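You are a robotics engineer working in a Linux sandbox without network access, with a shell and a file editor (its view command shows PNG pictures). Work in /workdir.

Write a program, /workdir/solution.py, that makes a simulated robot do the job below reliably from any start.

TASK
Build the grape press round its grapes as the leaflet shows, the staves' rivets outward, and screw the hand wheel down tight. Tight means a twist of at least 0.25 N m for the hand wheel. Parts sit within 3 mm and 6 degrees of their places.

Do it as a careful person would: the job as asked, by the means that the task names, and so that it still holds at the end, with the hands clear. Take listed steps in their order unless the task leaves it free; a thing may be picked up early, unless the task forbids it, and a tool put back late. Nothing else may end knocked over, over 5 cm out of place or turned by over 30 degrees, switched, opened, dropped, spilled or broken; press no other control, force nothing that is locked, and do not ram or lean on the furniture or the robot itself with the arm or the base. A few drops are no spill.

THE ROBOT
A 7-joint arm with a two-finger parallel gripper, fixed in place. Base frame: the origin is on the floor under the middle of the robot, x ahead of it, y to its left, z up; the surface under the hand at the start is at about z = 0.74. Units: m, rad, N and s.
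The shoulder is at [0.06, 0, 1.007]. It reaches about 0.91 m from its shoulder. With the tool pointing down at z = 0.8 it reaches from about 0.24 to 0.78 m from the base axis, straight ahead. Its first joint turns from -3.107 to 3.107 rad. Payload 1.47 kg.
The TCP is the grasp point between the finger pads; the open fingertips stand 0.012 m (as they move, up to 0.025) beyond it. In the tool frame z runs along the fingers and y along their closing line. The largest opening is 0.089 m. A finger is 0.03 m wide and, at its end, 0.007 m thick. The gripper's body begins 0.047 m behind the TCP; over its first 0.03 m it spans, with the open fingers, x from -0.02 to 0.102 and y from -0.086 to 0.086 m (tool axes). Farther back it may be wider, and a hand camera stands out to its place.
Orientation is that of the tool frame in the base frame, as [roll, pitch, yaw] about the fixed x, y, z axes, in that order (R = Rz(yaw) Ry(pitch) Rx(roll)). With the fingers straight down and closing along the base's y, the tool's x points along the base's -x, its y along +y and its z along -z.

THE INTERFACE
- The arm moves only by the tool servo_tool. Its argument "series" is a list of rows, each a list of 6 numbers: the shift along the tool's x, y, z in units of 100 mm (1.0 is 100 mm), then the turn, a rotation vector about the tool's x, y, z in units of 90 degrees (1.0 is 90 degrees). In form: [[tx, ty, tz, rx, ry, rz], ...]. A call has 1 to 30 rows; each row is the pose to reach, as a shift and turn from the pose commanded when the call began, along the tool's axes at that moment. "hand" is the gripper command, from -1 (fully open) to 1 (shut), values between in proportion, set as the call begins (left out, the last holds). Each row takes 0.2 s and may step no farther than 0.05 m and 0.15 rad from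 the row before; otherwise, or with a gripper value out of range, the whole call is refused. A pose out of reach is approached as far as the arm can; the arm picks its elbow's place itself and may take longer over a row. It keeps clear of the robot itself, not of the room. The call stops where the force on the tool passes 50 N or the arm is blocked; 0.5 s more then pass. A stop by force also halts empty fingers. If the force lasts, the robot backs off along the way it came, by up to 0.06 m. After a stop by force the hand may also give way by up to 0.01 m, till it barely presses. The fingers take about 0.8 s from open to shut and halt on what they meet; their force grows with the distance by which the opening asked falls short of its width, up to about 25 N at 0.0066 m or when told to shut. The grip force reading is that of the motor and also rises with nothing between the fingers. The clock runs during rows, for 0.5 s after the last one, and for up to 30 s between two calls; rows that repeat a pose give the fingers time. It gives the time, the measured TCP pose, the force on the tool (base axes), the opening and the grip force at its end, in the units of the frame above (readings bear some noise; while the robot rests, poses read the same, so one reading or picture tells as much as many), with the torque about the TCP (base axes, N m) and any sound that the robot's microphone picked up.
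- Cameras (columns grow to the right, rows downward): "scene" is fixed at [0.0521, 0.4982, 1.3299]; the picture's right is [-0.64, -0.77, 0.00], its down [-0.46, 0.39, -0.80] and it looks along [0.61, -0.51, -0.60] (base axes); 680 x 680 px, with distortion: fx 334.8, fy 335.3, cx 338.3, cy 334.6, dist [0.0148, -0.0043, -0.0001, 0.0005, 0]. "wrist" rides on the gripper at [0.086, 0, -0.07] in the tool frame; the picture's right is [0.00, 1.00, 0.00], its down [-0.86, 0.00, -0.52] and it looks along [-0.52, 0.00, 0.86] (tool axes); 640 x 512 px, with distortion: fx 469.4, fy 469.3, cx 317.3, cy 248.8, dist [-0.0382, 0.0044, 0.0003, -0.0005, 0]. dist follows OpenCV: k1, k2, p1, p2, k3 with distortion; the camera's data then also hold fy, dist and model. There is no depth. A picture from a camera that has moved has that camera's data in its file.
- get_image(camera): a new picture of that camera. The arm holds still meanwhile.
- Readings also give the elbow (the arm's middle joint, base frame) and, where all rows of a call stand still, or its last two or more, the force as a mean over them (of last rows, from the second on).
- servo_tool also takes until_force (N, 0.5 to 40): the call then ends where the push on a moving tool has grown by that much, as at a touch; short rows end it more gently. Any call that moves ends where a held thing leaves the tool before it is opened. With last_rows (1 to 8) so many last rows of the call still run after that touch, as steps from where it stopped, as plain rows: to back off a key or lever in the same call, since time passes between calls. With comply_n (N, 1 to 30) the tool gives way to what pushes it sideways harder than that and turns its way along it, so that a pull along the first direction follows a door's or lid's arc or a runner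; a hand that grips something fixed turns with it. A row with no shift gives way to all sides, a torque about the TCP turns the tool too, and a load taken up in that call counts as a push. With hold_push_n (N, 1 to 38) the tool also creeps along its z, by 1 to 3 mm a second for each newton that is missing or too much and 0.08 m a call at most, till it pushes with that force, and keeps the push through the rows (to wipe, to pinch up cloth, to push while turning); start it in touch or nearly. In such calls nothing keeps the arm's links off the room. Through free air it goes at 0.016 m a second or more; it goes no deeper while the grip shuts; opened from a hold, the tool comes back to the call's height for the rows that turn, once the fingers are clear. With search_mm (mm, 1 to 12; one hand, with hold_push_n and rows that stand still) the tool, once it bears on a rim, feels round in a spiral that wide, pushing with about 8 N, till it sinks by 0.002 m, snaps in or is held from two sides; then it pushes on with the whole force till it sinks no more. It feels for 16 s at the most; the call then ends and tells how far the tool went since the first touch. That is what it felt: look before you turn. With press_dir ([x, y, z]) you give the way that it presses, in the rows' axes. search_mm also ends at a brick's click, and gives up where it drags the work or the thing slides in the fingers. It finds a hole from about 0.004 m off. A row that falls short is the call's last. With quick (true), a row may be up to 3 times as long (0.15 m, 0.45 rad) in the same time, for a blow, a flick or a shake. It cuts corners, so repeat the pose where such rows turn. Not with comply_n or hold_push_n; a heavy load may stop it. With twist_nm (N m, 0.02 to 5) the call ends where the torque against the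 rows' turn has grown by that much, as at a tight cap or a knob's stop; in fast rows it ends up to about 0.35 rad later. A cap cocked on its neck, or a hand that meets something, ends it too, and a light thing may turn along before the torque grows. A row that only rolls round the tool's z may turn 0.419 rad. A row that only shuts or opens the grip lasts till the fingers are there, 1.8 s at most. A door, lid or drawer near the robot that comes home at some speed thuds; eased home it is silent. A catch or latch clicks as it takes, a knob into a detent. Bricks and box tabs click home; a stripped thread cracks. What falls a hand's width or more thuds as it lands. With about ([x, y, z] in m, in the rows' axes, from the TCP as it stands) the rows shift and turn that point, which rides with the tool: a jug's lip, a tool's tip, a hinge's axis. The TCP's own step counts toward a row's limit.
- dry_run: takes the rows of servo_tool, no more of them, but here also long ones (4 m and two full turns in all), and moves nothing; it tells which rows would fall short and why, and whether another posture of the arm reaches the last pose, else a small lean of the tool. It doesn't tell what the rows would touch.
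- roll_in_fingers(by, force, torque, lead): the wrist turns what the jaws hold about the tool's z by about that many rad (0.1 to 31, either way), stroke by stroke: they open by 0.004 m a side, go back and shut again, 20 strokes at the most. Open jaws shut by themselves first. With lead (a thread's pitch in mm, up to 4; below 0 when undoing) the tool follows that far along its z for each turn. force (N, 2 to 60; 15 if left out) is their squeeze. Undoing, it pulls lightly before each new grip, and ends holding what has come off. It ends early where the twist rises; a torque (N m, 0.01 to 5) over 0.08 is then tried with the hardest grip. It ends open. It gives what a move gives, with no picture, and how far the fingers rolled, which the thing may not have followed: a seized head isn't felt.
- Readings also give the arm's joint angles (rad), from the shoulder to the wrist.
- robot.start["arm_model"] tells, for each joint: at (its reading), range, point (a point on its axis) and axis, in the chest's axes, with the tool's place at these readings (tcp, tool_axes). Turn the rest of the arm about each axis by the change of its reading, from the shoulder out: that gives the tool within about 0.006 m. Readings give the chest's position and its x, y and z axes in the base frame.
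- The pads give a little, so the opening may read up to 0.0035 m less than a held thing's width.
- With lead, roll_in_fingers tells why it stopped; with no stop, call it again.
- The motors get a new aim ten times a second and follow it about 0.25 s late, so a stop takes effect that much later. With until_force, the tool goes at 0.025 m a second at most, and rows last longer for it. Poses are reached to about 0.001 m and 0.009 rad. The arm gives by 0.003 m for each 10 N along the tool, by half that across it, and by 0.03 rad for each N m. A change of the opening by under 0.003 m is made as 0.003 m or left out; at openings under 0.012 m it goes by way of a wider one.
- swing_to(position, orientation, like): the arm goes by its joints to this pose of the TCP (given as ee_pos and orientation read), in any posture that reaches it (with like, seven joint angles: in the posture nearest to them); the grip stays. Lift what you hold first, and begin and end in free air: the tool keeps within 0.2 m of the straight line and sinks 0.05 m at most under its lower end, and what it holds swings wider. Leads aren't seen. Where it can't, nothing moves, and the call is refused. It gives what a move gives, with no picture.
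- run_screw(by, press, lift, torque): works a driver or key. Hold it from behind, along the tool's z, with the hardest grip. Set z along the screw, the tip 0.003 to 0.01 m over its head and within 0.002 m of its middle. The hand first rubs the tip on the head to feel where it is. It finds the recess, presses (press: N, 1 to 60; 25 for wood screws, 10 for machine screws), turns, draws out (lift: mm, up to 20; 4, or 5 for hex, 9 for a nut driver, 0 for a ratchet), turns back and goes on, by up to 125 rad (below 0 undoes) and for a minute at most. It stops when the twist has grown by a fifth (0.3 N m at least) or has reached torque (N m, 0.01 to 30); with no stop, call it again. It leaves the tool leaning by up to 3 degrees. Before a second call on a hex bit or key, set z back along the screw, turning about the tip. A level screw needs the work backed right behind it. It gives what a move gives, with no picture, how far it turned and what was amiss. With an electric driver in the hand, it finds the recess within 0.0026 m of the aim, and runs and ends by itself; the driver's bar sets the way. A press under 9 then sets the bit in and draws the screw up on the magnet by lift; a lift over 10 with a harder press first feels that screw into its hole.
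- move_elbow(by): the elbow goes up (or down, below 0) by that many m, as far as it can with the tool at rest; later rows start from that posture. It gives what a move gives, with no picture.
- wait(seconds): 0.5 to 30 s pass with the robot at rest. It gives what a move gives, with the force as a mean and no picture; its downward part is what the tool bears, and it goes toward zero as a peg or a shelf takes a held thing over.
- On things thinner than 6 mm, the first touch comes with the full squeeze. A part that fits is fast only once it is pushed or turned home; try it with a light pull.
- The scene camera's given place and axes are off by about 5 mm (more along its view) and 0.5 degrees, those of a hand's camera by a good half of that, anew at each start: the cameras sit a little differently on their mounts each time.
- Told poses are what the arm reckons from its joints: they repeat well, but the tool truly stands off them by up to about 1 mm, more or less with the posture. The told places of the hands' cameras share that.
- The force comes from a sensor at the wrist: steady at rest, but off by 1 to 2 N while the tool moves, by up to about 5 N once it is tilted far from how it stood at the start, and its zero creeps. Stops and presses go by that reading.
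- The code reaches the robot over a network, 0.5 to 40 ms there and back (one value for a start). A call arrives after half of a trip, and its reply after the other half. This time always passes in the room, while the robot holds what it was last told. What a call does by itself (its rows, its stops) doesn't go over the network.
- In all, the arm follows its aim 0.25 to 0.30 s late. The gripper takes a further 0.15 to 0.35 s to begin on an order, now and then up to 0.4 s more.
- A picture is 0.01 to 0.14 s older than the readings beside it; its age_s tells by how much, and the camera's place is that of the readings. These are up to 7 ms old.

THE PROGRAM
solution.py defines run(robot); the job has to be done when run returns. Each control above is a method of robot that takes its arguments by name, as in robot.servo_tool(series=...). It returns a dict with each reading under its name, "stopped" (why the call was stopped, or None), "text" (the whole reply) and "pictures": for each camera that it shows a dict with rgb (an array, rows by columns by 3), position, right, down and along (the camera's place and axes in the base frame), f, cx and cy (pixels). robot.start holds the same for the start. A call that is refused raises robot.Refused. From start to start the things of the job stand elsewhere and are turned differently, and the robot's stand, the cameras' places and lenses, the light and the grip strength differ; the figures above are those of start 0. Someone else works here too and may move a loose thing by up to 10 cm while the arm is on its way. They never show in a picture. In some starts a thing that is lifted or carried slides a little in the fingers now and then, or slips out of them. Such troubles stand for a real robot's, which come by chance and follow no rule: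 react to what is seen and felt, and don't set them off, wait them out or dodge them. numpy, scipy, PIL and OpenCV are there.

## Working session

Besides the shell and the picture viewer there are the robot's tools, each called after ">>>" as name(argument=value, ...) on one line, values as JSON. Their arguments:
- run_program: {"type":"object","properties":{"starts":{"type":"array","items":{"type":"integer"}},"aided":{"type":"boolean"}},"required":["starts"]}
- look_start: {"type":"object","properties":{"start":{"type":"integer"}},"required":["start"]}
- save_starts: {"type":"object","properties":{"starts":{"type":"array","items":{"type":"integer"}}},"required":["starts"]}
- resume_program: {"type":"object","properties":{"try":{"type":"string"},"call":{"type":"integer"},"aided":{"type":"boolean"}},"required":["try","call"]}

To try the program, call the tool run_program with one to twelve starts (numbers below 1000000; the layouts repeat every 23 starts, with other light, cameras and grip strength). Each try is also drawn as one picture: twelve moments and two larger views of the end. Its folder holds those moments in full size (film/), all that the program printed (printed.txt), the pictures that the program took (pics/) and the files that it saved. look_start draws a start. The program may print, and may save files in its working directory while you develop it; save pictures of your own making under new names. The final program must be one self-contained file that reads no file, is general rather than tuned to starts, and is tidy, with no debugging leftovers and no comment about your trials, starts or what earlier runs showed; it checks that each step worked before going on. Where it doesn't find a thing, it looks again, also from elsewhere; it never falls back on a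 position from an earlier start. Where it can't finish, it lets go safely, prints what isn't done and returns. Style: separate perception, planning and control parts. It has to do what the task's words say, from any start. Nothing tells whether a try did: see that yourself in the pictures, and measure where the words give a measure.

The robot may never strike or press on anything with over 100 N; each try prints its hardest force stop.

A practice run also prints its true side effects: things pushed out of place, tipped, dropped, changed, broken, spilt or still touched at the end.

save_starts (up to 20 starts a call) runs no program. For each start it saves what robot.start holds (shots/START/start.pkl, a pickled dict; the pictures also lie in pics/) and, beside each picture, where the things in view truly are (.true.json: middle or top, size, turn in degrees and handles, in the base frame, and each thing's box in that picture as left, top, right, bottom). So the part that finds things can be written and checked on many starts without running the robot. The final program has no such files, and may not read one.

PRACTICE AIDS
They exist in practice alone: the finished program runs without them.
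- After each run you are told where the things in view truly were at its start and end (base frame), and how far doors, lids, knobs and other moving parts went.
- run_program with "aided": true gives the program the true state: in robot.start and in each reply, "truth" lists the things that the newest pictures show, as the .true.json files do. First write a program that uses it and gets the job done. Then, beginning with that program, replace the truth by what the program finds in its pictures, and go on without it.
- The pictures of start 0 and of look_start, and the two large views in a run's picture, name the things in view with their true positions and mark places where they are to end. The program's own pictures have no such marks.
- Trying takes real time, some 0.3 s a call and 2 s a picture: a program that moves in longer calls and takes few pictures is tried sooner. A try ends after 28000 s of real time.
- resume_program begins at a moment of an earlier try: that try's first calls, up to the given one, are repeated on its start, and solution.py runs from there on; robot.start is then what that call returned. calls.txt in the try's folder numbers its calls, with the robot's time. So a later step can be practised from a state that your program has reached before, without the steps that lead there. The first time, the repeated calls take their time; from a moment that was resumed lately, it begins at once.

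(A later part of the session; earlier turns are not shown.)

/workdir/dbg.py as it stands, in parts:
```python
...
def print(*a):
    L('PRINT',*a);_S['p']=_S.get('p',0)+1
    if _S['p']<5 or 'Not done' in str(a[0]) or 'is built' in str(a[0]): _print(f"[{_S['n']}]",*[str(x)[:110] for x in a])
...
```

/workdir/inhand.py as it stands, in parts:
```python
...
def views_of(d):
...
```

```bash
cd /workdir; cat src/e_*.py | cut -c1-200
```

```text
# ======================================================================================
# Planning: grips, places and paths
# ======================================================================================

class Room:
    """What is known to stand on the table."""

    def __init__(self):
        self.things = []
        self.press = None
        self.held = None              # the thing in the fingers, which is in nobody's way
        self.table = None

    def add(self, kind, pose, **details):
        self.things.append(Thing(kind, pose, **details))
        return self.things[-1]

    def without(self, *left_out):
        return [thing for thing in self.things if thing not in (self.held, *left_out)]

    def of_kind(self, *kinds):
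        return [thing for thing in self.things if thing.kind in kinds]

    def loose(self, kind):
        return [thing for thing in self.of_kind(kind) if not thing.place]

    def open_places(self, step):
        return [place for place in step.places if all(t.place is not place for t in self.things)]

    def open_steps(self):
        return [step for step in STEPS if self.open_places(step)]

    def goals(self, step):
        """The open places of a step, each with every pose in which a part fills it."""
        return [(place, self.press.pose * place * Pose.flat(0, 0, 0, fold * 2 * np.pi / step.kind.folds))
                for place in self.open_places(step) for fold in range(step.kind.folds)]

    def note_place(self, thing):
        """Notes the place that the thing fills, if any, and tells whether there is one."""
        step, thing.place = next(step for step in STEPS if step.kind is thing.kind), None
        for place, goal in self.goals(step):
            turning = turn_vector(thing.pose.R @ goal.R.T) * (1, 1, not step.spins)
            if (np.linalg.norm(thing.middle - goal(thing.shape.middle)) < step.slack
                    and np.linalg.norm(turning) < 0.075):
                thing.place = place
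        return thing.place is not None

    def loosen_above(self, thing):
        """What was built in after the thing has to be seen to again."""
        kinds = [step.kind for step in STEPS]
        for other in self.of_kind(*kinds[kinds.index(thing.kind) + 1:]):
            other.place = None

    def staves_in(self, rack):
        return [thing for thing in self.things if thing.rack is rack]

    def set_pose(self, thing, pose):
        """Notes where a thing is seen, and with it the staves that it holds."""
        if np.linalg.norm(pose(thing.shape.middle) - thing.middle) > 15 * MM:
            thing.failed_holds.clear()
        thing.pose = pose
        for stave in self.staves_in(thing):
            stave.pose = pose * stave.slot

    @staticmethod
    def on_table(thing):
        return bounds(thing.shape, thing.pose)[0][2] < TABLE + 3 * MM

    def stands_free(self, thing):
        """Whether the thing stands flat on the table, where it may be pushed about."""
        return thing.kind not in (PRESS, LEAFLET, STAVE) and thing.pose.tilt < 0.05 and self.on_table(thing)

    def clearance(self, points, limit, ignored=()):
        """How far the points are from the nearest thing, up to limit."""
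        things = self.without(*ignored)
        if not things:
            return limit
        boxes = np.array([bounds(thing.shape, thing.pose) for thing in things]) + [[-limit], [limit]]
        rows = np.ascontiguousarray(points.T)
        met = np.all((boxes[:, 0] < rows.max(axis=1)) & (boxes[:, 1] > rows.min(axis=1)), axis=1)
        for k in np.flatnonzero(met):
            near = points[np.all((rows > boxes[k, 0, :, None]) & (rows < boxes[k, 1, :, None]), axis=0)]
            if len(near):
                limit = min(limit, things[k].shape.distance(things[k].pose.inverse()(near)).min())
        return limit


@dataclass(eq=False)
class Grip:
    """A way to take a thing."""
    thing: Thing
    width: float
    hold: Pose                # the tool in the thing's frame
    tool: Pose = None         # the tool as it takes the thing
    opening: float = 0.0      # of the fingers as they come down
    margin: float = 0.0       # room that they keep from other things
    cost: float = 0.0
    slant: tuple = (0, 0, 0)      # level shift from which the fingers come in over their last stretch
    escape: tuple = (0, 0, 0)     # level shift that frees the thing before it is lifted

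    STRETCH = 25 * MM

    def way_in(self, pose):
        """A pose straight over the grip, moved onto the line along which the fingers come in."""
        return pose.shifted(np.multiply(self.slant, min((pose.p[2] - self.tool.p[2]) / self.STRETCH, 1)))

    @property
    def entry(self):
        return self.tool.shifted(self.slant)

    @property
    def release(self):
        return max(self.width + 4.5 * MM, 15 * MM)

    @property
    def play(self):
        """How far the thing may swing between the pads: widely, if it is taken off its middle."""
        lever = self.tool.R @ (self.hold.inverse()(self.thing.shape.middle) - UP * 14 * MM)
        return 0.9 if abs(np.cross(lever, UP) @ self.tool.R[:, 1]) > 15 * MM else 0.15

    def load(self):
        """Points on the thing, in the tool frame."""
        return self.hold.inverse()(self.thing.shape.surface(4 * MM))

    def bulk(self):
        """Points on the thing and on the gripper that holds it, in the tool frame."""
        return np.vstack([self.load(), gripper_points(round(self.width / MM))])


@dataclass(eq=False)
class Move:
    """A grip and where it takes the thing: to a place in the press, or aside onto the table."""
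    grip: Grip
    goal: Pose
    place: Pose = None
    tipped: bool = False
    drop: float = 0.0
    slides: bool = False      # whether the thing slides there instead of being lifted

    def followed(self):
        """The same move if its thing is seen only a little off from where it was planned, or None."""
        tool = self.grip.thing.pose * self.grip.hold
        if self.slides or not near(tool, self.grip.tool, 4 * MM, 0.05):
            return None
        return replace(self, grip=replace(self.grip, tool=tool))

    @property
    def tool(self):
        """The tool as it lets go: the thing is then `drop` too high where it is held.

        A tipped thing's far foot is set a little short, since it slides on as the thing drops."""
        if not self.tipped:
            return (self.goal * self.grip.hold).raised(self.drop)
        held_at, half_size = self.grip.hold.p[0], self.grip.thing.shape.half_size
        far_end = np.array([-np.copysign(half_size[0], held_at), 0, 1.5 * half_size[2]])
        tip = (0, 0, 0, 0, self.drop / (far_end[0] - held_at), 0)
        return self.goal * nudged(self.grip.hold, far_end, tip)


def leaning_hold(pitch, width):
    """The tool in a pinch's frame, leaning about the closing line, its lowest part at the origin."""
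    axes = tool_axes(0, pitch)
    tip = np.array([np.clip(14 * pitch, -8, 8), 0, 15 * abs(np.sin(pitch))]) * MM
    return Pose(tip - axes[:, 2] * fingertip(width), axes)


class Planner:
    PITCHES = (0, 0.12, -0.12, 0.24, -0.24, 0.38, -0.38, 0.52, 0.66, 0.8, 0.92, 1.04, 1.14)
    STEEPEST = 1.2            # lean of the tool
    AMPLE = 4 * MM            # room round the gripper
    LIFT = 40 * MM
    PATH_MARGIN = 10 * MM
    CARRY_MARGIN = 26 * MM    # a thing that is carried may slide in the fingers

    def __init__(self, kinematics, room):
        self.kinematics, self.room = kinematics, room

    def reaches(self, tool):
        """Whether the arm gets there with its wrist and forearm clear."""
        joints, radius = self.kinematics.solve(tool), self.kinematics.LINK_RADIUS
        if joints is None:
            return False
        balls = self.kinematics.links(joints)
        return balls[:, 2].min() > TABLE + radius and self.room.clearance(balls, radius) >= radius

    def clear(self, points, tools, margin, ignored=()):
        """Whether points that ride with the tool keep off the things at all these poses."""
        return all(self.room.clearance(tool(points), margin, ignored) >= margin for tool in tools)

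    def gripper_fits(self, tool, grip, opening, margin, detour=lambda pose: pose):
        """Whether the gripper can come down to the pose and work its fingers there."""
        shut, wide = (gripper_points(round(width / MM)) for width in (grip.width, opening))
        column = [detour(tool.raised(height * MM)) for height in (0, 7, 15, 25, 45, 70, 100)]
        return (tool(shut)[:, 2].min() > TABLE + 0.5 * MM
                and self.clear(shut, column[:1], margin, [grip.thing])
                and self.clear(wide, column, margin, [grip.thing]))

    # ---- taking a thing

    def grips(self, thing, use, margin):
        """All ways to take the thing as it lies, whether they can be done or not."""
        found = []
        for pinch in thing.kind.pinches:
            frame = thing.pose * pinch.pose
            if frame.R[2, 2] < -0.1 or abs(frame.R[2, 1]) > 0.87 or use not in pinch.uses:
                continue
            for side, pitch, skew in product((0, np.pi), self.PITCHES, pinch.skews):
                hold = pinch.pose * Pose.flat(0, 0, 0, side) * leaning_hold(pitch, pinch.width)
                tool = nudged(thing.pose, frame.p, (0, 0, 0, 0, 0, skew)) * hold
                span = (pinch.width + 30 * MM * abs(np.sin(skew))) / np.cos(skew)
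                opening = np.clip(span + 4.5 * margin, 16 * MM, FULL_OPENING)
                cost = pinch.cost + 2 * lean_of(tool) - 2 * min(tool.R[2, 0], 0) + 3 * abs(skew)
                cost += roll_of(tool) ** 2 / 8 + 1 - frame.R[2, 2]
                cost += 2 * sum(near(hold, failed, 15 * MM, 0.6) for failed in thing.failed_holds)
                if span + 4 * MM < opening and lean_of(tool) < self.STEEPEST:
                    found.append(Grip(thing, pinch.width, hold, tool, opening, margin, cost))
        return sorted(found, key=lambda grip: grip.cost)

    def can_enter(self, grip):
        """Whether the open fingers get round the thing; finds the slant at which they do."""
        thing, tool, wide = grip.thing, grip.tool, gripper_points(round(grip.opening / MM))
        steepest = UP - tool.R[:, 1] * tool.R[2, 1]
        for way in (steepest, -tool.R[:, 2]):
            grip.slant = way / way[2] * (1, 1, 0) * grip.STRETCH
            passing = [grip.way_in(tool.raised(height * MM))(wide) for height in (10, 25, 50)]
            if (self.gripper_fits(tool, grip, grip.opening, grip.margin, grip.way_in)
                    and thing.shape.distance(thing.pose.inverse()(np.vstack(passing))).min() > 0):
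                return self.reaches(grip.entry.raised(self.LIFT))
        return False

    @lru_cache(maxsize=3000)
    def can_take(self, grip):
        """Whether the grip can be done; finds the shift that frees a thing under an overhang."""
        thing, fingers = grip.thing, gripper_points(round(grip.width / MM))
        if not (thing.shape.distance(grip.hold(fingers)).min() > -2.2 * MM
                and self.can_enter(grip) and self.reaches(grip.tool)):
            return False
        if thing.rack:
            return True
        low, carried = grip.tool.raised(2 * MM), grip.bulk()
        leeway = self.room.clearance(low(carried), 3.5 * MM, [thing]) - 0.5 * MM
        shifts = [np.zeros(3)] + [heading(k * np.pi / 6) * length * MM
                                  for length in (12, 24, 40, 60) for k in range(12)]
        for shift in shifts:
            slide = [low.shifted(shift * s) for s in (0.25, 0.5, 0.75)]
            rise = [low.shifted(shift).raised(height * MM) for height in range(0, 60, 8)]
            if (self.clear(carried, rise, leeway, [thing])
                    and self.clear(carried, slide, min(leeway, 0.0), [thing]) and self.reaches(rise[3])):
                grip.escape = shift
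                return True
        return False

    # ---- setting it down

    def can_set(self, move, largest_drop=0.0, margin=2 * MM):
        """Whether the move can end as planned; finds the least drop that lets the fingers open."""
        for move.drop in np.arange(0, largest_drop + 0.5 * MM, MM):
            if self.gripper_fits(move.tool, move.grip, move.grip.release, margin):
                return self.reaches(move.tool) and self.reaches(move.tool.raised(2 * self.LIFT))
        return False

    def moves_into(self, grips, step):
        """All moves of these grips to the places in the press that no stray part blocks."""
        strays = [thing for thing in self.room.without(*{grip.thing for grip in grips})
                  if not (thing.place or thing is self.room.press)]
        found = []
        for place, goal in self.room.goals(step):
            column = np.vstack([goal.raised(height * MM)(step.kind.shape.core) for height in (0, 30)])
            if self.room.clearance(column, 0.0, self.room.without(*strays)) >= 0:
                found += [Move(grip, goal, place, step.tipped) for grip in grips
                          if lean_of(goal * grip.hold) <= step.lean]
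        return sorted(found, key=lambda move: move.grip.cost + 2 * lean_of(move.tool)
                      + roll_of(move.tool) ** 2 / 8)

    def direct_move(self, thing, step, margin):
        for move in self.moves_into(self.grips(thing, "build", margin), step):
            if self.can_take(move.grip) and self.can_set(move, step.drop):
                return move
        return None

    def free_spots(self, thing, up):
        """Free places on the table; the roomy ones, far from its edges and near by come first."""
        corners, found = thing.kind.resting(up)(thing.shape.corners), []
        size = np.linalg.norm(corners[:, :2], axis=1).max()
        for angle, radius in product(np.arange(-1.1, 1.1, 0.05), np.arange(0.36, 0.66, 0.03)):
            spot = SHOULDER + heading(angle) * radius + UP * TABLE
            column = spot + np.outer([4, 14, 30, 45, 100], UP) * MM
            room = self.room.clearance(column, size + 60 * MM, [thing]) - size
            inland = min(self.room.table.inland(spot)[0] - size, 0.14)
            if room > 5 * MM and inland > 15 * MM:
                found.append((np.linalg.norm(spot - thing.middle) / 8 - room - inland / 2, spot))
        spots = []
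        for _, spot in sorted(found, key=lambda pair: pair[0]):
            if all(np.linalg.norm(spot - other) > 45 * MM for other in spots):
                spots.append(spot)
        return spots[:12]

    def moves_aside(self, grip, up, spots):
        """Moves that set the gripped thing down on the table with that axis upward."""
        rest = grip.thing.kind.resting(up)
        if lean_of(rest * grip.hold) > self.STEEPEST:
            return
        for spot in spots:
            moves = [Move(grip, Pose.flat(*spot, yaw) * rest) for yaw in np.arange(12) * np.pi / 6]
            yield from islice((move for move in sorted(moves, key=lambda move: roll_of(move.tool))
                               if self.clear(grip.load(), [move.tool], 5 * MM, [grip.thing])
                               and self.can_set(move, margin=5 * MM)), 4)

    def staging_move(self, thing, up, margin, onward):
        """A move to a spot on the table from where onward() finds a further move."""
        spots, rest, was = self.free_spots(thing, up), thing.kind.resting(up), (thing.pose, thing.rack)
        grips = sorted((grip for grip in self.grips(thing, "aside", margin)
                        if lean_of(rest * grip.hold) <= self.STEEPEST),
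                       key=lambda grip: grip.cost + 3 * lean_of(rest * grip.hold) ** 2)
        for grip in islice(filter(self.can_take, grips), 4):
            for move in islice(self.moves_aside(grip, up, spots), 12):
                thing.pose, thing.rack = move.goal, None
                further = onward()
                thing.pose, thing.rack = was
                if further:
                    return move
        return None

    def righting_move(self, thing, step, margin):
        """A move that stands the thing where it can be taken from straight above and built in."""
        upright = replace(step, lean=min(step.lean, 0.25))
        return self.staging_move(thing, UP, margin, lambda: self.direct_move(thing, upright, self.AMPLE))

    def laying_move(self, thing, step, margin):
        """A move that lays the thing where it can be righted."""
        for up in sorted(thing.kind.ups, key=lambda up: -thing.pose.R[2] @ up)[:3]:
            move = self.staging_move(thing, up, margin, lambda: self.righting_move(thing, step, self.AMPLE))
            if move:
                return move
        return None

    def shoving_move(self, thing, step):
        """A move that slides the thing home from a little beside its place."""
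        goals = [(place, goal) for place, goal in self.room.goals(step)
                 if near(goal, thing.pose, 20 * MM, 0.3) and abs(goal.p[2] - thing.pose.p[2]) < 2.5 * MM]
        if not goals:
            return None
        for grip, (place, goal) in product(self.grips(thing, "shove", MM), goals):
            move = Move(grip, goal, place, slides=True)
            if (self.gripper_fits(grip.tool, grip, grip.opening, 0.3 * MM)
                    and self.can_set(move, margin=0.3 * MM)):
                return move
        place, goal = goals[0]
        ends = [thing.shape.middle + X * thing.shape.half_size[0] * share for share in (0.7, -0.7)]
        pushes = [(end, way * (way @ (goal(end) - thing.pose(end))))
                  for end in ends for way in thing.pose.R.T[:2]]
        end, shift = max(pushes, key=lambda push: np.linalg.norm(push[1]))
        return self.raking_move(thing, end, thing.pose.shifted(shift), 1.0 * MM, place)

    def rakes(self, thing, point, way):
        """Poses in which the shut fingers lean over the thing's rear edge, to push that point on."""
        skin = thing.pose(thing.shape.surface(3 * MM))
        behind = Pose.flat(*point[:2], skin[:, 2].max(), np.arctan2(-way[1], -way[0]))
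        styles = product((8, 2.2), (0, 8, -8, 16, -16), np.arange(-5, 7) * np.pi / 6, (0.38, -0.38, 0.52, -0.52, 0.8, 1.04))
        for depth, aside, skew, pitch in sorted(styles, key=lambda style: (
                abs(style[2]) + abs(style[3] - 0.1) + abs(style[1]) / 20 - style[0] / 6)):
            if depth < 4 and abs(skew) > 0.1:
                continue
            tool = (behind * Pose.flat(thing.shape.radius + 40 * MM, aside * MM, -depth * MM,
                                       skew + np.pi * (pitch < 0)) * leaning_hold(pitch, 0.0))
            for _ in range(8):
                gap = finger_shape(0).distance(tool.inverse()(skin)).min()
                tool = tool.shifted(way * gap)
            if gap < 0.2 * MM:
                yield tool

    def raking_move(self, thing, point, goal, margin, place=None):
        """A move in which the shut fingers push a point of the thing to where the goal has it."""
        shift = (goal(point) - thing.pose(point)) * (1, 1, 0)
        for contact in self.rakes(thing, thing.pose(point), unit(shift)):
            start = contact.shifted(-unit(shift) * (margin + 1.5 * MM))
            grip = Grip(thing, 0.0, goal.inverse() * contact.shifted(shift), start)
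            move = Move(grip, goal, place, slides=True)
            way = straight(start, move.tool, 10 * MM)
            if (self.gripper_fits(start, grip, 0.0, margin) and self.reaches(start.raised(self.LIFT))
                    and self.clear(gripper_points(0), way, margin, [thing])
                    and all(map(self.reaches, [start] + way))):
                return move
        return None

    def dragging_move(self, thing, goals):
        """A move that pinches the thing and drags it to the first of the goals that it can."""
        grips = list(islice((grip for grip in self.grips(thing, "drag", 1.5 * MM)
                             if self.can_enter(grip) and self.reaches(grip.tool)), 6))
        for goal, grip in product(goals, grips):
            move = Move(grip, goal, slides=True)
            way = straight(grip.tool, move.tool, 10 * MM)
            if self.clear(gripper_points(round(grip.width / MM)), way, MM, [thing]) and self.can_set(move):
                return move
        return None

    def can_slide(self, thing, goal):
        """Whether nothing is in the way as the thing slides to the goal, and it stays on the table."""
        way = [between(thing.pose, goal, share) for share in (0.3, 0.65, 1)]
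        return (self.room.table.inland(goal(thing.shape.middle))[0] > 55 * MM
                and self.clear(thing.shape.core, way, -2 * MM, [thing]))

    def freeing_move(self, thing):
        """A move that drags or pushes a low thing over the table, to gain it room."""
        def room_at(spot):
            from_tray = np.linalg.norm((spot - self.room.press.pose.p)[:2]) - TRAY_RADIUS
            return (self.room.clearance(spot + np.outer([0, 0.035, 0.1], UP), 0.12, [thing])
                    + 2 * min(from_tray, 40 * MM)
                    - 2 * max(abs(np.linalg.norm((spot - SHOULDER)[:2]) - 0.52), 0.17))

        def worth(pose):
            return np.sort([room_at(spot) for spot in pose(ends)]) @ (0.5, 1)

        def gainful(pushes):
            return [(point, goal) for point, goal in sorted(pushes, key=lambda push: -worth(push[1]))
                    if worth(goal) > worth(thing.pose) + 6 * MM and self.can_slide(thing, goal)]

        shape = thing.shape
        if bounds(shape, thing.pose)[1][2] > TABLE + 40 * MM or not self.room.on_table(thing):
            return None
        ends = shape.middle + np.outer([0.8, -0.8], shape.half_size * (shape.half_size == shape.half_size.max()))
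        square = thing.pose.R[:, np.argmin(np.abs(thing.pose.R[2]))]
        shifts = [[(shape.middle, thing.pose.shifted(turn(UP * k * np.pi / 6) @ square * length * MM))
                   for length in (70, 35, 20)] for k in range(12)]
        swings = [(end, nudged(thing.pose, thing.middle, np.r_[0, 0, 0, UP * angle]))
                  for end, angle in product(ends, (0.45, -0.45, 0.3, -0.3))]
        pushes = sum(shifts[::3], swings) if thing.kind in (STAVE, BLOCK) else sum(shifts, [])
        moves = (self.raking_move(thing, point, goal, 3 * MM) for point, goal in gainful(pushes))
        return (self.dragging_move(thing, [goal for _, goal in gainful(sum(shifts, []))])
                or next(filter(None, moves), None))

    def next_move(self, thing, step):
        """The move that brings the thing most nearly to its place, or None."""
        plans = product((self.AMPLE, 1.5 * MM), (self.direct_move, self.righting_move, self.laying_move))
        return (self.shoving_move(thing, step)
                or next(filter(None, (plan(thing, step, margin) for margin, plan in plans)), None)
                or self.freeing_move(thing))

    def parking_move(self, grip):
        """A move that sets the gripped thing down anywhere, turning it as little as can be."""
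        kind = grip.thing.kind
        up = min((UP, *kind.ups), key=lambda up: lean_of(kind.resting(up) * grip.hold))
        return next(self.moves_aside(grip, up, self.free_spots(grip.thing, up)), None)

    def nudging_move(self, rack):
        """A move that drags an empty rack a little way from the press."""
        away = unit((rack.middle - self.room.press.middle) * (1, 1, 0)) * 35 * MM
        goals = [rack.pose.shifted(turn(UP * angle) @ away) for angle in (0, 0.5, -0.5, 1, -1)]
        return self.dragging_move(rack, [goal for goal in goals if self.clear(
            rack.shape.surface(4 * MM), [goal], 2 * MM, [rack])])

    def clearing_move(self, thing):
        """A move that takes the thing out of the way."""
        if thing.kind is RACK:
            return None if self.room.staves_in(thing) else self.nudging_move(thing)
        grips = islice(filter(self.can_take, self.grips(thing, "aside", 1.5 * MM)), 4)
        return next(filter(None, map(self.parking_move, grips)), None)

    def plan(self, step, preferred=None):
        """A move for a part of the step (strays and near ones first), or for what is in its way."""
        parts = sorted(self.room.loose(step.kind), key=lambda part: (
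            part is not preferred, part.rack is not None, np.linalg.norm((part.middle - SHOULDER)[:2])))
        spots = np.array([thing.middle for thing in parts + [self.room.press]])
        in_the_way = sorted((thing for thing in self.room.things
                             if thing.kind.pinches and not (thing.place or thing.rack or thing.made_way)
                             and np.linalg.norm(spots - thing.middle, axis=1).min() < 0.13),
                            key=lambda thing: (thing is not preferred, -thing.middle[2]))
        moves = chain((self.next_move(part, step) for part in parts), map(self.clearing_move, in_the_way))
        return next(filter(None, moves), None)

    # ---- getting there

    def lifted(self, tool, height):
        """The pose at that height, drawn in toward the robot as far as its reach needs."""
        for inward in np.arange(0, 0.13, 0.015):
            pose = Pose((*tool.p[:2], height), tool.R).shifted(-heading(azimuth(tool.p)) * inward)
            if self.kinematics.solve(pose) is not None:
                return pose
        return None

    def route(self, start, goal, points, margin):
        """The two corners of the lowest clear path up, over and down, or None."""
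        cramped = [2 * self.room.clearance(end(points), 2 * MM) - 3 * MM for end in (start, goal)]
        for height in np.arange(max(start.p[2], goal.p[2]), 1.25, 0.015):
            first = start if height - start.p[2] < MM else self.lifted(start, height)
            last = goal if height - goal.p[2] < MM else self.lifted(goal, height)
            if first is None or last is None:
                return None
            over = arc(first, last, 12 * MM)
            if (self.clear(points, over, margin)
                    and all(pose(points)[:, 2].min() > TABLE + 0.75 * margin for pose in over)
                    and self.clear(points, straight(start, first, 12 * MM), cramped[0])
                    and self.clear(points, straight(last, goal, 12 * MM), cramped[1])
                    and all(self.reaches(pose) for pose in over[2:-1:4])):
                return first, last
        return None

    def hover(self, tool, points, least, margin=PATH_MARGIN):
        """The lowest pose, at least so far over this one, that is free all round and above."""
        for height in np.arange(least, 0.2, 5 * MM):
            column = [tool.raised(height + extra * MM) for extra in (0, 20, 40, 60)]
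            if self.clear(points, column, margin):
                return self.lifted(tool, tool.p[2] + height)
        return None

    def viewpoint(self, target, distance, roll=0.0, pitch=0.5):
        """A pose that aims the camera at the target, as near to that roll and pitch as can be."""
        for share, extra in product((1, 0.6, 0.3, 0), (0, 0.2, -0.2, 0.4, -0.4)):
            tool = Pose(R=tool_axes(azimuth(target) + roll * share, pitch + extra))
            camera = tool * CAMERA_MOUNT
            tool = tool.shifted(target - camera((0, 0, distance)))
            if self.reaches(tool) and self.clear(gripper_points(89), [tool], 15 * MM):
                return tool
        return None
```

```bash
cd /workdir; cat x_rim.py dbg.py t10.py t24.py lg.sh ev.sh inhand.py; ls runs | tail -30
```

```text
# ---- test harness: lets a stave go on the socket's rim, to try the seat check
_gi=Builder.goes_in;_lu=Builder.line_up
_rng=[None,0]
def _line_up(self,move,least,probe=(0,0)):
    if _rng[0] is None: _rng[0]=np.random.default_rng(int(abs(self.room.press.pose.p[0])*1e7))
    _S['bad']=move.grip.thing.kind is STAVE and move.place is not None and _rng[1]<2 and _rng[0].random()<0.2
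    if _S['bad']:
        _rng[1]+=1;probe=[(7,0),(0,9),(0,-9),(10,3),(-4,6)][_rng[0].integers(5)];L('INJECTED RIM',probe)
    return _lu(self,move,least,probe)
Builder.line_up=_line_up
Builder.goes_in=lambda self,move,left,entered: _S['bad'] or _gi(self,move,left,entered)


# ---------------------------------------------------------------- DEBUG TAIL
import pickle as _pk, json as _js, time as _tm
_log=open('log.txt','w',buffering=1); _S={'n':0,'t':0,'views':[],'room':None,'truth':None}
_print=print
def L(*a): _print(f"[{_S['n']} t{_S['t']:.0f}]",*a,file=_log)
def print(*a):
    L('PRINT',*a);_S['p']=_S.get('p',0)+1
    if _S['p']<5 or 'Not done' in str(a[0]) or 'is built' in str(a[0]): _print(f"[{_S['n']}]",*[str(x)[:110] for x in a])
def F(p): return f'({p.p[0]*1e3:.1f},{p.p[1]*1e3:.1f},{(p.p[2]-TABLE)*1e3:.1f},{np.degrees(p.yaw):.1f},t{np.degrees(p.tilt):.1f})'
def D(a,b,c=np.zeros(3)): return f'd{((a(c)-b(c))*1e3).round(1).tolist()}r{np.degrees(turn_vector(a.R@b.R.T)).round(1).tolist()}'
_call=Arm.call
def _c(self,control,**k):
    _S['n']+=1
    try: return _call(self,control,**k)
    finally:
        r=self.reading;_S['t']=r['time']
        L(' ',control,len(k.get('series',[])),{a:(round(b,2) if isinstance(b,float) else b) for a,b in k.items() if a not in('series','position','like','orientation')},F(self.pose),'w%.1f'%(r['grip_width']*1e3),'F',r['force'],r['ft_torque'],'J3 %.1f'%r['joint angles'][2],r['stopped'] or '',*[f'SOUND {v}' for a,v in r.items() if 'sound' in a and v])
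Arm.call=_c
def _pic(self):
    _S['n']+=1;r=self.robot.get_image(camera='wrist');_S['truth']=r.get('truth')
    room=_S['room'];_S['views'].append(dict(n=_S['n'],tool=(self.pose.p,self.pose.R),opening=self.opening,truth=r.get('truth'),white=_S['scout'].white,mount=(_S['scout'].mount.p,_S['scout'].mount.R),things=[(t.kind.name,t.pose.p,t.pose.R,t.place is not None) for t in room.things]))
    _pk.dump(_S['views'],open('views.pkl','wb'));L('  picture');return r['pictures']['wrist']
Arm.picture=_pic
def _wrap(o,name,after):
    f=getattr(o,name) if not isinstance(o,dict) else o[name]
    def g(*a,**k):
        t=_tm.process_time();r=f(*a,**k);s=after(r,*a,**k)
        if s: L(name,s,f'{_tm.process_time()-t:.1f}s')
        return r
    o.__setitem__(name,g) if isinstance(o,dict) else setattr(o,name,g)
def _init(r,self,arm,pl): _S['room']=pl.room;_S['scout']=self
_wrap(Scout,'__init__',_init)
_wrap(Finder,'near',lambda r,s,k,g,reach,sw: len(s.views)<3 and f'{k.name} {r[0]:.2f} {D(r[1],g)}')
_wrap(Finder,'anywhere',lambda r,s,k,*a: f'{k.name} '+' '.join(f'{x:.2f}{F(p)}' for x,p in r[:3]))
def _hs(r,v,g,o):
    k,h,w=g.thing.kind,g.hold,g.width
    _S['views'][-1]['hold']=(k.name,h.p,h.R,w,r.p,r.R);_pk.dump(_S['views'],open('views.pkl','wb'))
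    return f'{k.name} origin {D(r.inverse(),h.inverse())} at pads {D(r.inverse(),h.inverse(),h(UP*0.014))}'
_wrap(globals(),'hold_seen',_hs)
_wrap(globals(),'calibrate',lambda r,*a: f'{F(r[0])} {(r[1].p*1e3).round(1)} {(turn_vector(r[1].R)*1e3).round(1)} {r[2]:.2f}')
_wrap(globals(),'rivets_seen',lambda r,*a: f'{r:.2f}')
_wrap(Planner,'next_move',lambda r,s,t,*a: f'{t.kind.name} '+('NONE' if r is None else f'from {F(t.pose)} lean {lean_of(r.grip.tool):.2f} roll {roll_of(r.grip.tool):.1f} open {r.grip.opening*1e3:.0f} esc {np.round(r.grip.escape,3)} to {F(r.goal)} drop {r.drop*1e3:.0f} {"ASIDE" if r.place is None else ""}{"SLIDE" if r.slides else ""}'))
_wrap(Builder,'height_left',lambda r,*a: f'left {r*1e3:.1f}')
_wrap(Builder,'thread_catches',lambda r,*a: f'CAUGHT {r}')
_wrap(Builder,'lower',lambda r,*a,**k: f'left {r*1e3:.1f}')
_wrap(globals(),'colour_seen',lambda r,v,t,o: r<0.85 and f'{t.kind.name} {r:.2f}')
def _tr(pose,kind):
    T=[t for v in _S['views'][-6:] for t in v['truth'] or [] if 'centre' in t]
    if not T: return ''
    m=pose(kind.shape.middle);t=min(T,key=lambda t:np.linalg.norm(m-t['centre']))
    return f" | truth {t['name'][:12]} d{((m-t['centre'])*1e3).round(1).tolist()} yaw {t.get('yaw')} tilt {t.get('tilt')}"
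_wrap(Carving,'best_pose',lambda r,s: f'{s.kind.name} '+(f'{F(r)} up {r.R[2].round(2).tolist()}{_tr(r,s.kind)}' if r else 'NONE'))
_wrap(globals(),'seat_pose',lambda r,v,t,o: f'{t.kind.name} n{len(v)} fit {r[1]:.2f} {D(r[0],t.pose,t.shape.middle)}{_tr(r[0],t.kind)}')
_wrap(Room,'note_place',lambda r,s,t: not r and f'{t.kind.name} NOT IN PLACE')
_wrap(Planner,'clearing_move',lambda r,s,t: f'{t.kind.name} {F(t.pose)} ASIDE '+(F(r.goal) if r else 'NONE'))
_wrap(Scout,'relocate',lambda r,s,t,v,reach,sw: len(v)>2 and f'REFRESH {t.kind.name} {r} {F(t.pose)}')
_wrap(Planner,'parking_move',lambda r,s,g: f'{g.thing.kind.name} '+(F(r.goal) if r else 'NONE'))
_refine=refine
def refine(v,t,*a,**k):
    r=_refine(v,t,*a,**k)
    if __import__('sys')._getframe(1).f_code.co_name not in ('fitted','best_pose'): L('refine',f'{t.kind.name} {F(r[0])} fit {r[1]:.2f} {D(r[0],t.pose,t.shape.middle)}')
    return r
_lg=Builder.let_go
def _letgo(self,m):
    if m.tipped: L('release',D(self.arm.pose*m.grip.hold.inverse(),m.goal,m.grip.thing.shape.middle),'held',m.grip.hold.p[0].round(3),'drop',m.drop)
    return _lg(self,m)
Builder.let_go=_letgo
from inhand import *
d='runs/'+sys.argv[1];V,mk=views_of(d);ims=[]
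for n in map(int,sys.argv[2:]):
    v=min(V,key=lambda v:abs(v['n']-n));view=mk(v);ims.append(draw(view,[Thing(KINDS[a],Pose(b,c)) for a,b,c,_ in v['things']]))
save('a',grid(ims,min(3,len(ims))))
from t11 import *
import re
rows=[]
for d in sys.argv[1:]:
    V,mk=views_of(d);prev=0
    for a,b in zip(V,V[1:]):
        n0=sum(pl for n,p,R,pl in a['things'] if n=='stave');n1=sum(pl for n,p,R,pl in b['things'] if n=='stave')
        if n1==n0+1 and len(a['things'])==len(b['things']):
            k=[i for i,(x,y) in enumerate(zip(a['things'],b['things'])) if y[3] and not x[3] and y[0]=='stave'][0]
            if np.linalg.norm(a['things'][k][1]-b['things'][k][1])>1e-6: continue
            things=[Thing(KINDS[n],Pose(p,R)) for n,p,R,_ in a['things']];th=things.pop(k);view=mk(a)
            def model(x): return nudged(th.pose,th.pose(UP*10*MM),x),Pose()
            x,fit=fit_edges([view],STAVE,things,model,np.array([1*MM,1*MM,0.5*MM,.02,.02,.03]),(8,5,3,2))
            p=model(x)[0];top=UP*110*MM
            neck=STAVE.shape.core[STAVE.shape.core[:,2]>0.075]
            T=[t for t in a['truth'] if 'stave' in t['name']];t=min(T,key=lambda t:np.linalg.norm(t['centre']-th.middle)) if T else None
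            print(d[5:],a['n'],f'fit {fit:.2f} col {colour_seen([view],th,things):.2f} col2 {colour_seen([view],Thing(STAVE,p),things):.2f} top {np.linalg.norm(p(top)-th.pose(top))*1e3:.1f} truth {np.linalg.norm(t["centre"]-th.middle)*1e3:.1f}',flush=True)
#!/bin/bash
# lg.sh RUN FROM TO
awk -v a=$2 -v b=$3 '{n=substr($1,2)+0; if(n>=a&&n<=b) print}' runs/*$1/log.txt | grep -v '  picture' | cut -c1-200 | sed "s/ t[0-9]*\]/]/; s/servo_tool/s/; s/ \[[-0-9., ]*\] J3 [-0-9.]*//; s/stopped in row \([0-9]*\): the force on the tool changed.*/touch\1/; s/, /,/g; s/ [0-9.]*s$//; s/'until_force': /uf/; s/'hand': /h/; s/origin.*at pads//; s/esc \[0. 0. 0.\]//; s/  */ /g"
#!/bin/bash
# ev.sh RUN [FROM TO]
awk -v a=${2:-0} -v b=${3:-99999} '{n=substr($1,2)+0; if(n>=a&&n<=b) print}' runs/*$1/log.txt | grep -E "PRINT|INJECTED|best_pose|ASIDE|NONE|SLIDE|parking|NOT IN|height_left|SOUND" | sed "s/ t[0-9]*\]/]/; s/, /,/g; s/ [0-9].[0-9]s$//; s/esc \[0.\? 0.\? 0.\?\]//; s/ up \[[^]]*\]//; s/next_move //; s/ drop 0//; s/,t0.0//g; s/| truth oak stave/| T/; s/  */ /g" | cut -c1-170 | awk '{k=$0; sub(/^\[[0-9]*\]/,"",k); if(k!=p) print; p=k}'
from off import *
import sys
def views_of(d):
    V=pickle.load(open(d+'/views.pkl','rb'))
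    fs=sorted(glob.glob(d+'/pics/*wrist.png'))
    ns=sorted(int(os.path.basename(f).split('_')[0]) for f in fs)
    assert len(ns)>=len(V),(len(ns),len(V))
    ns=ns[-len(V):]
    for v,n in zip(V,ns): v['file']=n
    white=V[-1]['white'];mount=Pose(*V[-1]['mount'])
    def mk(v): return View(load(d,v['file']),white,mount,Pose(*v['tool']),v['opening'])
    if len(V)>20:
        tt=TableTop([mk(v) for v in V[:15]],[Thing(KINDS[n],Pose(p,R)) for n,p,R,_ in V[20]['things']])
        for v in V: v['table']=tt
    return V,mk
if __name__=='__main__':
    d=sys.argv[1];V,mk=views_of(d);ims=[]
    H=[v for v in V if 'hold' in v]
    for k in map(int,sys.argv[2:]):
        v=H[k];view=mk(v);name,hp,hR,w,rp,rR=v['hold']
        im=draw(view,[Thing(KINDS[name],view.tool*Pose(rp,rR).inverse())],2)
        ims.append(im[240:840,440:840])
    save('a',grid(ims,len(ims)))
029_start106
029_start107
029_start212
029_start218
029_start225
029_start232
029_start242
029_start97
030_start105
031_start147
031_start148
031_start149
031_start150
031_start151
031_start152
031_start153
031_start154
031_start155
031_start156
031_start157
031_start158
032_start154
033_start150
033_start154
033_start159
033_start160
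033_start161
033_start162
033_start163
033_start164
```

```bash
cd /workdir; for s in 159 160 162 164; do echo == $s; ./ev.sh 033_start$s | head -12; done; ./lg.sh 033_start159 88 106; cat t25.py; cat t11.py; sed -n 1,60p off.py
```

```text
== 159
[94] INJECTED RIM (-4,6)
[109] INJECTED RIM (10,3)
[109] PRINT stave: it sits askew in the fingers
[109] parking_move stave (529.7,-198.6,0.0,-120.0)
[254] note_place hoop NOT IN PLACE
[260] hoop from (598.2,3.5,116.0,91.5) lean 0.00 roll 1.4 open 19 to (600.4,0.0,116.0,90.1) SLIDE
[263] hoop from (598.0,4.5,116.0,91.5) lean 0.00 roll 1.4 open 19 to (600.4,0.0,116.0,90.1) SLIDE
[359] PRINT half plate: it doesn't go in
[359] parking_move half plate (486.5,-271.0,0.0,180.0)
[410] PRINT half plate: it doesn't go in
[410] parking_move half plate (486.5,-271.0,0.0,180.0)
[461] PRINT half plate: it doesn't go in
== 160
[77] INJECTED RIM (0,9)
[127] best_pose stave (578.1,144.0,44.8,-80.5,t71.1) | T d[-0.8,-0.9,1.0] yaw -80.0 tilt 109
[127] note_place stave NOT IN PLACE
[127] stave NONE
[257] INJECTED RIM (0,-9)
[262] stave NONE
[277] parking_move stave NONE
[277] clearing_move stave (578.1,144.0,44.8,-80.5,t71.1) ASIDE NONE
[277] clearing_move rack (619.6,193.6,0.0,99.6) ASIDE (632.8,226.0,0.0,99.6)
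[280] stave NONE
[280] clearing_move rack (619.5,192.7,0.0,99.5) ASIDE (632.7,225.1,0.0,99.5)
[286] stave NONE
== 162
[167] INJECTED RIM (0,9)
[217] best_pose stave (445.5,16.1,7.0,-22.0,t87.9) | T d[0.4,-0.6,2.0] yaw -44.0 tilt 90
[217] note_place stave NOT IN PLACE
[217] stave from (445.5,16.1,7.0,-22.0,t87.9) lean 0.76 roll 1.9 open 33 to (530.4,-321.8,0.0,90.0) ASIDE
[221] stave from (446.0,17.2,7.0,-22.2,t87.9) lean 0.62 roll 2.0 open 33 to (530.4,-321.8,0.0,60.0) ASIDE
[258] best_pose stave (570.9,-270.4,7.0,102.4,t90.0) | T d[0.6,-0.7,0.0] yaw 60.0 tilt 90
[258] note_place stave NOT IN PLACE
[258] stave from (570.9,-270.4,7.0,102.4,t90.0) lean 0.92 roll 1.0 open 44 to (530.4,-321.8,0.0,90.0) ASIDE
[262] stave from (572.1,-271.4,7.0,102.0,t90.0) lean 0.92 roll 1.0 open 44 to (530.4,-321.8,0.0,90.0) ASIDE
[315] INJECTED RIM (0,9)
[385] PRINT half plate: it sits askew in the fingers
[385] parking_move half plate (442.9,235.7,0.0,30.0)
== 164
[65] INJECTED RIM (7,0)
[112] PRINT stave: it sits askew in the fingers
[112] parking_move stave (521.0,-429.4,0.0,-120.0)
[318] PRINT half plate: it doesn't go in
[318] parking_move half plate (463.5,-347.6,0.0,180.0)
[369] PRINT half plate: it doesn't go in
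[369] parking_move half plate (463.5,-347.6,0.0,180.0)
[420] PRINT half plate: it doesn't go in
[420] parking_move half plate (463.5,-347.6,0.0,180.0)
[471] PRINT half plate: it doesn't go in
[471] parking_move half plate (463.5,-347.6,0.0,180.0)
[522] PRINT half plate: it doesn't go in
[88] s 2 {h0.38} (667.6,-134.7,192.2,0.6,t0.2) w28.1 F [-0.2,-0.1,0.0] 
[89] s 16 {uf5.0} (667.2,-134.1,122.2,0.6,t0.3) w28.1 F [-0.3,-0.4,0.0] 
[90] s 3 {h1.0} (667.2,-134.1,122.2,0.6,t0.3) w9.2 F [-0.3,-0.2,0.1] 
[91] s 5 {uf15.0} (667.1,-133.8,144.5,0.6,t0.3) w8.9 F [0.0,0.0,-0.3] 
[92] s 9 {} (667.2,-134.5,286.5,0.6,t0.4) w8.9 F [-0.1,0.0,-0.1] 
[93] s 13 {} (543.2,-32.4,285.3,-59.8,t0.1) w8.9 F [-0.2,0.0,-0.3] 
[94] hold_seen stave d[0.0,-0.2,0.0]r[-0.2,-0.3,-0.1]
[94] INJECTED RIM (-4,6)
[95] s 3 {} (548.8,-37.1,266.1,-60.3,t0.4) w8.9 F [-0.1,-0.1,-0.1] 
[96] s 29 {uf5.0} (548.6,-36.9,168.3,-60.3,t0.3) w8.9 F [-0.2,-0.2,1.1] touch24
[96] lower left 22.1
[97] s 3 {h0.66} (548.6,-36.9,168.3,-60.3,t0.3) w14.9 F [-0.1,-0.3,0.1] 
[98] s 3 {} (549.0,-37.2,258.5,-60.3,t0.4) w14.9 F [-0.4,-0.1,-0.2] 
[99] next_move stave from (667.7,-186.6,12.0,-89.5,t0.0) lean 0.00 roll 0.3 open 28 esc [0 0 0] to (660.2,-34.4,36.0,-29.9,t0.0) drop 0 
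[100] s 9 {h0.38} (668.1,-183.8,257.3,0.7,t0.3) w28.1 F [-0.3,0.2,0.8] 
[101] s 3 {} (668.1,-184.5,191.4,0.6,t0.3) w28.1 F [-0.2,-0.1,0.0] 
[102] near rack 0.74 d[0.0,0.0,0.0]r[0.0,0.0,0.0]
[102] refine rack (639.0,-186.3,0.0,-90.7,t0.0) fit 0.51 d[0.3,0.6,0.0]r[0.0,-0.0,-1.2]
[102] next_move stave from (668.0,-186.6,12.0,-90.7,t0.0) lean 0.00 roll 0.3 open 28 esc [0 0 0] to (660.2,-34.4,36.0,-29.9,t0.0) drop 0 
[103] s 2 {h0.38} (668.0,-184.4,191.5,-0.8,t0.3) w28.1 F [-0.2,0.0,0.1] 
[104] s 16 {uf5.0} (667.9,-184.1,121.5,-0.8,t0.3) w28.1 F [0.1,0.1,0.1] 
[105] s 3 {h1.0} (667.8,-184.1,121.4,-0.8,t0.3) w9.2 F [0.0,0.1,0.2] 
[106] s 5 {uf15.0} (668.0,-183.8,143.9,-0.8,t0.3) w8.9 F [-0.6,-0.3,-0.5] 
from t11 import *
import re
rows=[]
for d in sys.argv[1:]:
    V,mk=views_of(d);prev=0
    for a,b in zip(V,V[1:]):
        n0=sum(pl for n,p,R,pl in a['things'] if n=='stave');n1=sum(pl for n,p,R,pl in b['things'] if n=='stave')
        if n1==n0+1 and len(a['things'])==len(b['things']):
            k=[i for i,(x,y) in enumerate(zip(a['things'],b['things'])) if y[3] and not x[3] and y[0]=='stave'][0]
            if np.linalg.norm(a['things'][k][1]-b['things'][k][1])>1e-6: continue
            things=[Thing(KINDS[n],Pose(p,R)) for n,p,R,_ in a['things']];th=things.pop(k);view=mk(a)
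            def proud(pose):
                P=pose(np.array([(-4,y,z) for y in (-7,0,7) for z in (116,119,122)])*MM);P=P[view.shows(P,things)]
                return (view.sample(view.unexplained('oak',things+[Thing(STAVE,pose)]),P).mean() if len(P) else -1)
            print(d[5:],a['n'],f'proud {proud(th.pose):.2f} sim12 {proud(th.pose.raised(-12*MM)):.2f} sim22 {proud(th.pose.raised(-22*MM)):.2f} shown {view.shows(th.pose(STAVE.shape.core),things).mean():.2f}',flush=True)
from t9 import *
def F(p): return fmt(p)
def desc(mv):
    if mv is None: return 'NONE'
    g=mv.grip;return f"{'rake' if g.width==0 else 'slide' if mv.slides else 'aside' if mv.place is None else 'direct'} {F(g.thing.pose)}->{F(mv.goal)} lean {lean_of(g.tool):.2f} tool {F(g.tool)} drop {mv.drop*1e3:.0f}"
if __name__=='__main__':
  for run,n,kinds in (('022_start78',305,(BLOCK,WHEEL)),('022_start75',338,(BLOCK,)),('022_start70',335,(BLOCK,)),('022_start72',326,(BLOCK,))):
    V,mk=views_of('runs/'+run);v=[x for x in V if x['n']==n][0];room=room_at(v);pl=Planner(kin,room)
    for kind in kinds:
        step=next(s for s in STEPS if s.kind is kind)
        for th in room.loose(kind):
          for k in range(3):
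            t=time.time();mv=pl.next_move(th,step);print(run,kind.name,desc(mv),f'{time.time()-t:.0f}s',flush=True)
            if mv is None or mv.place is not None: break
            th.pose=mv.goal
from data import *
import time,pickle
for f in ('a_geometry','b_parts','c_perception','d_kinematics','e_planning'): exec(compile(open(f'/workdir/src/{f}.py').read(),f,'exec'))
def mkview(p,white,mount=Pose(),opening=0.0887):
    told=Pose(p['position'],turn(turn_vector(np.column_stack([p['right'],p['down'],p['along']]))))
    return View(p,white,mount,told*Pose(CAMERA_MOUNT.p,turn(turn_vector(CAMERA_MOUNT.R))).inverse(),opening)
def draw(view,things,zoom=1,mask=False):
    im=np.ascontiguousarray(np.clip(view.rgb*150,0,255).astype(np.uint8))
    if zoom!=1: im=cv2.resize(im,None,fx=zoom,fy=zoom,interpolation=cv2.INTER_CUBIC)
    for t in things:
        if len(t.shape.edges):
            P=t.pose(t.shape.edges[:,0]);P=P[view.shows(P,things)]
        else: P=t.pose(t.shape.corners)
        for u in (view.project(P)+.5)*zoom-.5: cv2.circle(im,tuple(np.clip(u,-9,9999).round().astype(int).tolist()),1 if zoom>1 or not len(t.shape.edges) else 0,(0,255,0),-1)
    return im
def fmt(p): return f'({p.p[0]*1000:.1f},{p.p[1]*1000:.1f},{(p.p[2]-TABLE)*1000:.1f},{np.degrees(p.yaw):.1f})'
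KINDS={k.name:k for k in list(globals().values()) if isinstance(k,Kind)};FULL_RACK=KINDS['full rack']=Kind('full rack',rack_shape(RACK_SLOTS),1,colours=['dark wood','oak'])
def world(s):
    white,mp,mR,K=pickle.load(open(f'/workdir/v/world{s}.pkl','rb'))
    return white,Pose(mp,mR),[Thing(KINDS[n],Pose(p,R)) for n,p,R in K]
```

```bash
cd /workdir; python3 - <<'E'
from inhand import *
for s in (159,160,162,164):
    V,mk=views_of(f'runs/033_start{s}')
    print(s,[v['n'] for v in V if 15<v['n']<340])
E
python3 t10.py 033_start159 99 250 254; sed -n 1,119p src/d_*.py
```

```text
159 [17, 19, 22, 25, 28, 31, 34, 37, 40, 47, 54, 57, 64, 69, 72, 79, 84, 87, 94, 99, 102, 109, 112, 119, 126, 131, 134, 141, 148, 151, 158, 163, 166, 173, 178, 181, 188, 193, 196, 203, 208, 211, 218, 223, 226, 233, 238, 241, 249, 254, 257, 260, 263, 270, 273, 280, 286, 292, 298, 304, 310, 315, 318, 326, 332, 338]
160 [17, 19, 22, 25, 28, 31, 34, 37, 40, 47, 52, 55, 62, 67, 70, 77, 82, 85, 88, 91, 94, 97, 100, 103, 109, 112, 115, 118, 121, 124, 127, 130, 137, 142, 145, 152, 159, 162, 165, 168, 171, 178, 183, 186, 193, 200, 203, 210, 217, 220, 227, 232, 235, 242, 247, 250, 257, 262, 265, 272, 277, 280, 289, 292, 295, 298, 301, 304, 308, 318, 325, 332, 339]
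162 [17, 19, 22, 25, 28, 31, 34, 37, 40, 47, 52, 55, 62, 67, 70, 77, 82, 85, 92, 97, 100, 107, 112, 115, 122, 127, 130, 137, 142, 145, 152, 157, 160, 167, 172, 175, 178, 181, 184, 187, 190, 193, 196, 199, 202, 208, 211, 214, 217, 221, 230, 237, 240, 243, 246, 249, 252, 258, 262, 271, 278, 285, 290, 293, 300, 305, 308, 315, 320, 323, 330, 335, 338]
164 [17, 19, 22, 25, 28, 31, 34, 37, 40, 43, 50, 55, 58, 65, 70, 73, 80, 87, 90, 97, 102, 105, 112, 115, 122, 129, 136, 139, 146, 151, 154, 161, 166, 169, 176, 183, 186, 193, 198, 201, 208, 213, 216, 223, 228, 231, 239, 244, 247, 255, 260, 263, 270, 275, 278, 285, 291, 297, 303, 309, 315, 322, 329, 336]


# ======================================================================================
# Planning: the arm's reach
# ======================================================================================

SHOULDER = np.array([0.06, 0.0, 0.0])
CAMERA_MOUNT = Pose((0.0863, 0.0, -0.0706),
                    np.column_stack([(0, 1, 0), (-0.856, 0, -0.517), (-0.517, 0, 0.856)]))


def tool_axes(bearing, pitch=0.0):
    """Fingers down, the camera on the side of bearing; pitch swings the fingers that way."""
    down = np.column_stack([heading(bearing), heading(bearing - np.pi / 2), -UP])
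    return down @ turn((0, pitch, 0))


def azimuth(point):
    return float(np.arctan2(point[1] - SHOULDER[1], point[0] - SHOULDER[0]))


def to_polar(pose):
    """A tool pose as azimuth, radius, height, two leans and the wrist's roll."""
    angle = azimuth(pose.p)
    axes = turn(-UP * angle) @ pose.R
    lean = unit(np.cross(-UP, axes[:, 2])) * np.arccos(np.clip(-axes[2, 2], -1, 1))
    roll = Pose(R=turn(-lean) @ axes).yaw
    return np.array([angle, np.hypot(*(pose.p - SHOULDER)[:2]), pose.p[2], *lean[:2], roll])


def from_polar(polar):
    angle, radius, height, lean_x, lean_y, roll = polar
    return Pose(SHOULDER + heading(angle) * radius + UP * height,
                turn(UP * angle) @ turn((lean_x, lean_y, 0)) @ tool_axes(roll))


def shares(rows, eased):
    """How much of a way is done after each row; eased, it starts and ends gently."""
    count = int(np.ceil(max(rows * (1.5 if eased else 1), 1)))
    done = np.arange(1, count + 1) / count
    return done * done * (3 - 2 * done) if eased else done


def straight(start, goal, step, eased=False):
    """Poses along a straight line, without the first."""
    rows = max(np.linalg.norm(goal.p - start.p) / step,
               np.linalg.norm(turn_vector(goal.R @ start.R.T)) / 0.13)
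    return [between(start, goal, share) for share in shares(rows, eased)]


def arc(start, goal, step, eased=False):
    """Poses round the robot's axis, so that the wrist never rolls through its stop."""
    first, last = to_polar(start), to_polar(goal)
    change = last - first
    length = np.linalg.norm(change[:3] * (max(first[1], last[1]), 1, 1))
    swing = abs(change[0] + change[5]) + np.linalg.norm(change[3:5]) * (1 + abs(change[0]))
    return [from_polar(first + change * s)
            for s in shares(max(length / step, swing / 0.135), eased)]


def lean_of(tool):
    return float(np.arccos(np.clip(-tool.R[2, 2], -1, 1)))


def roll_of(tool):
    return abs(to_polar(tool)[5])


class Kinematics:
    """The arm's joints, with the elbow kept up."""

    MOVING = [0, 1, 3, 4, 5, 6]
    SPARE_REACH = 4 * MM
    LARGEST_ROLL = 2.65
    LINK_RADIUS = 65 * MM

    def __init__(self, start):
        model = start["arm_model"]
        chest = Pose(start["chest position"], np.array(start["chest axes"]).T)
        self.zero = np.array(model["at"])
        self.points = chest(model["point"])
        self.axes = unit(np.array(model["axis"]) @ chest.R.T)
        self.tool = chest * Pose(model["tcp"], np.array(model["tool_axes"]).T)
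        self.low, self.high = (np.array(model["range"]) + (0.1, -0.1)).T

    def forward(self, joints):
        """The tool's pose, and a point on each joint's axis with that axis."""
        link, points, axes = Pose(), [], []
        turns = turn(self.axes * (joints - self.zero)[:, None])
        for point, axis, rotation in zip(self.points, self.axes, turns):
            points.append(link(point))
            axes.append(link.R @ axis)
            link = link * Pose(point - rotation @ point, rotation)
        return link * self.tool, np.array(points), np.array(axes)

    def links(self, joints):
        """Middles of balls that fill the wrist and the forearm."""
        tool, points, axes = self.forward(joints)
        wrist = tool([(0, 0, -0.17), (0, 0, -0.21), (0, 0, -0.25)])
        return np.vstack([wrist, points[5] - np.outer(np.arange(0, 0.3, 0.04), axes[4])])

    def solve(self, pose):
        """Joint angles that reach the pose with a little to spare, or None."""
        polar = to_polar(pose)
        if abs(polar[5]) > self.LARGEST_ROLL:
            return None
        goal = pose.shifted(heading(polar[0]) * self.SPARE_REACH)
        joints = np.array([polar[0], 0.3, 0.0, 1.5, 0.0, 1.0, -polar[5]])
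        weights = np.array([1, 1, 1, 0.3, 0.3, 0.3])
        for _ in range(25):
            tool, points, axes = self.forward(joints)
            error = np.r_[goal.p - tool.p, turn_vector(goal.R @ tool.R.T)] * weights
            if np.linalg.norm(error) < 0.5 * MM:
                return joints
            jacobian = (np.hstack([np.cross(axes, tool.p - points), axes])[self.MOVING] * weights).T
            change = jacobian.T @ np.linalg.solve(jacobian @ jacobian.T + 1e-4 * np.eye(6), error)
            joints[self.MOVING] += change * min(1.0, 0.4 / np.abs(change).max())
            joints = np.clip(joints, self.low, self.high)
        return None
```

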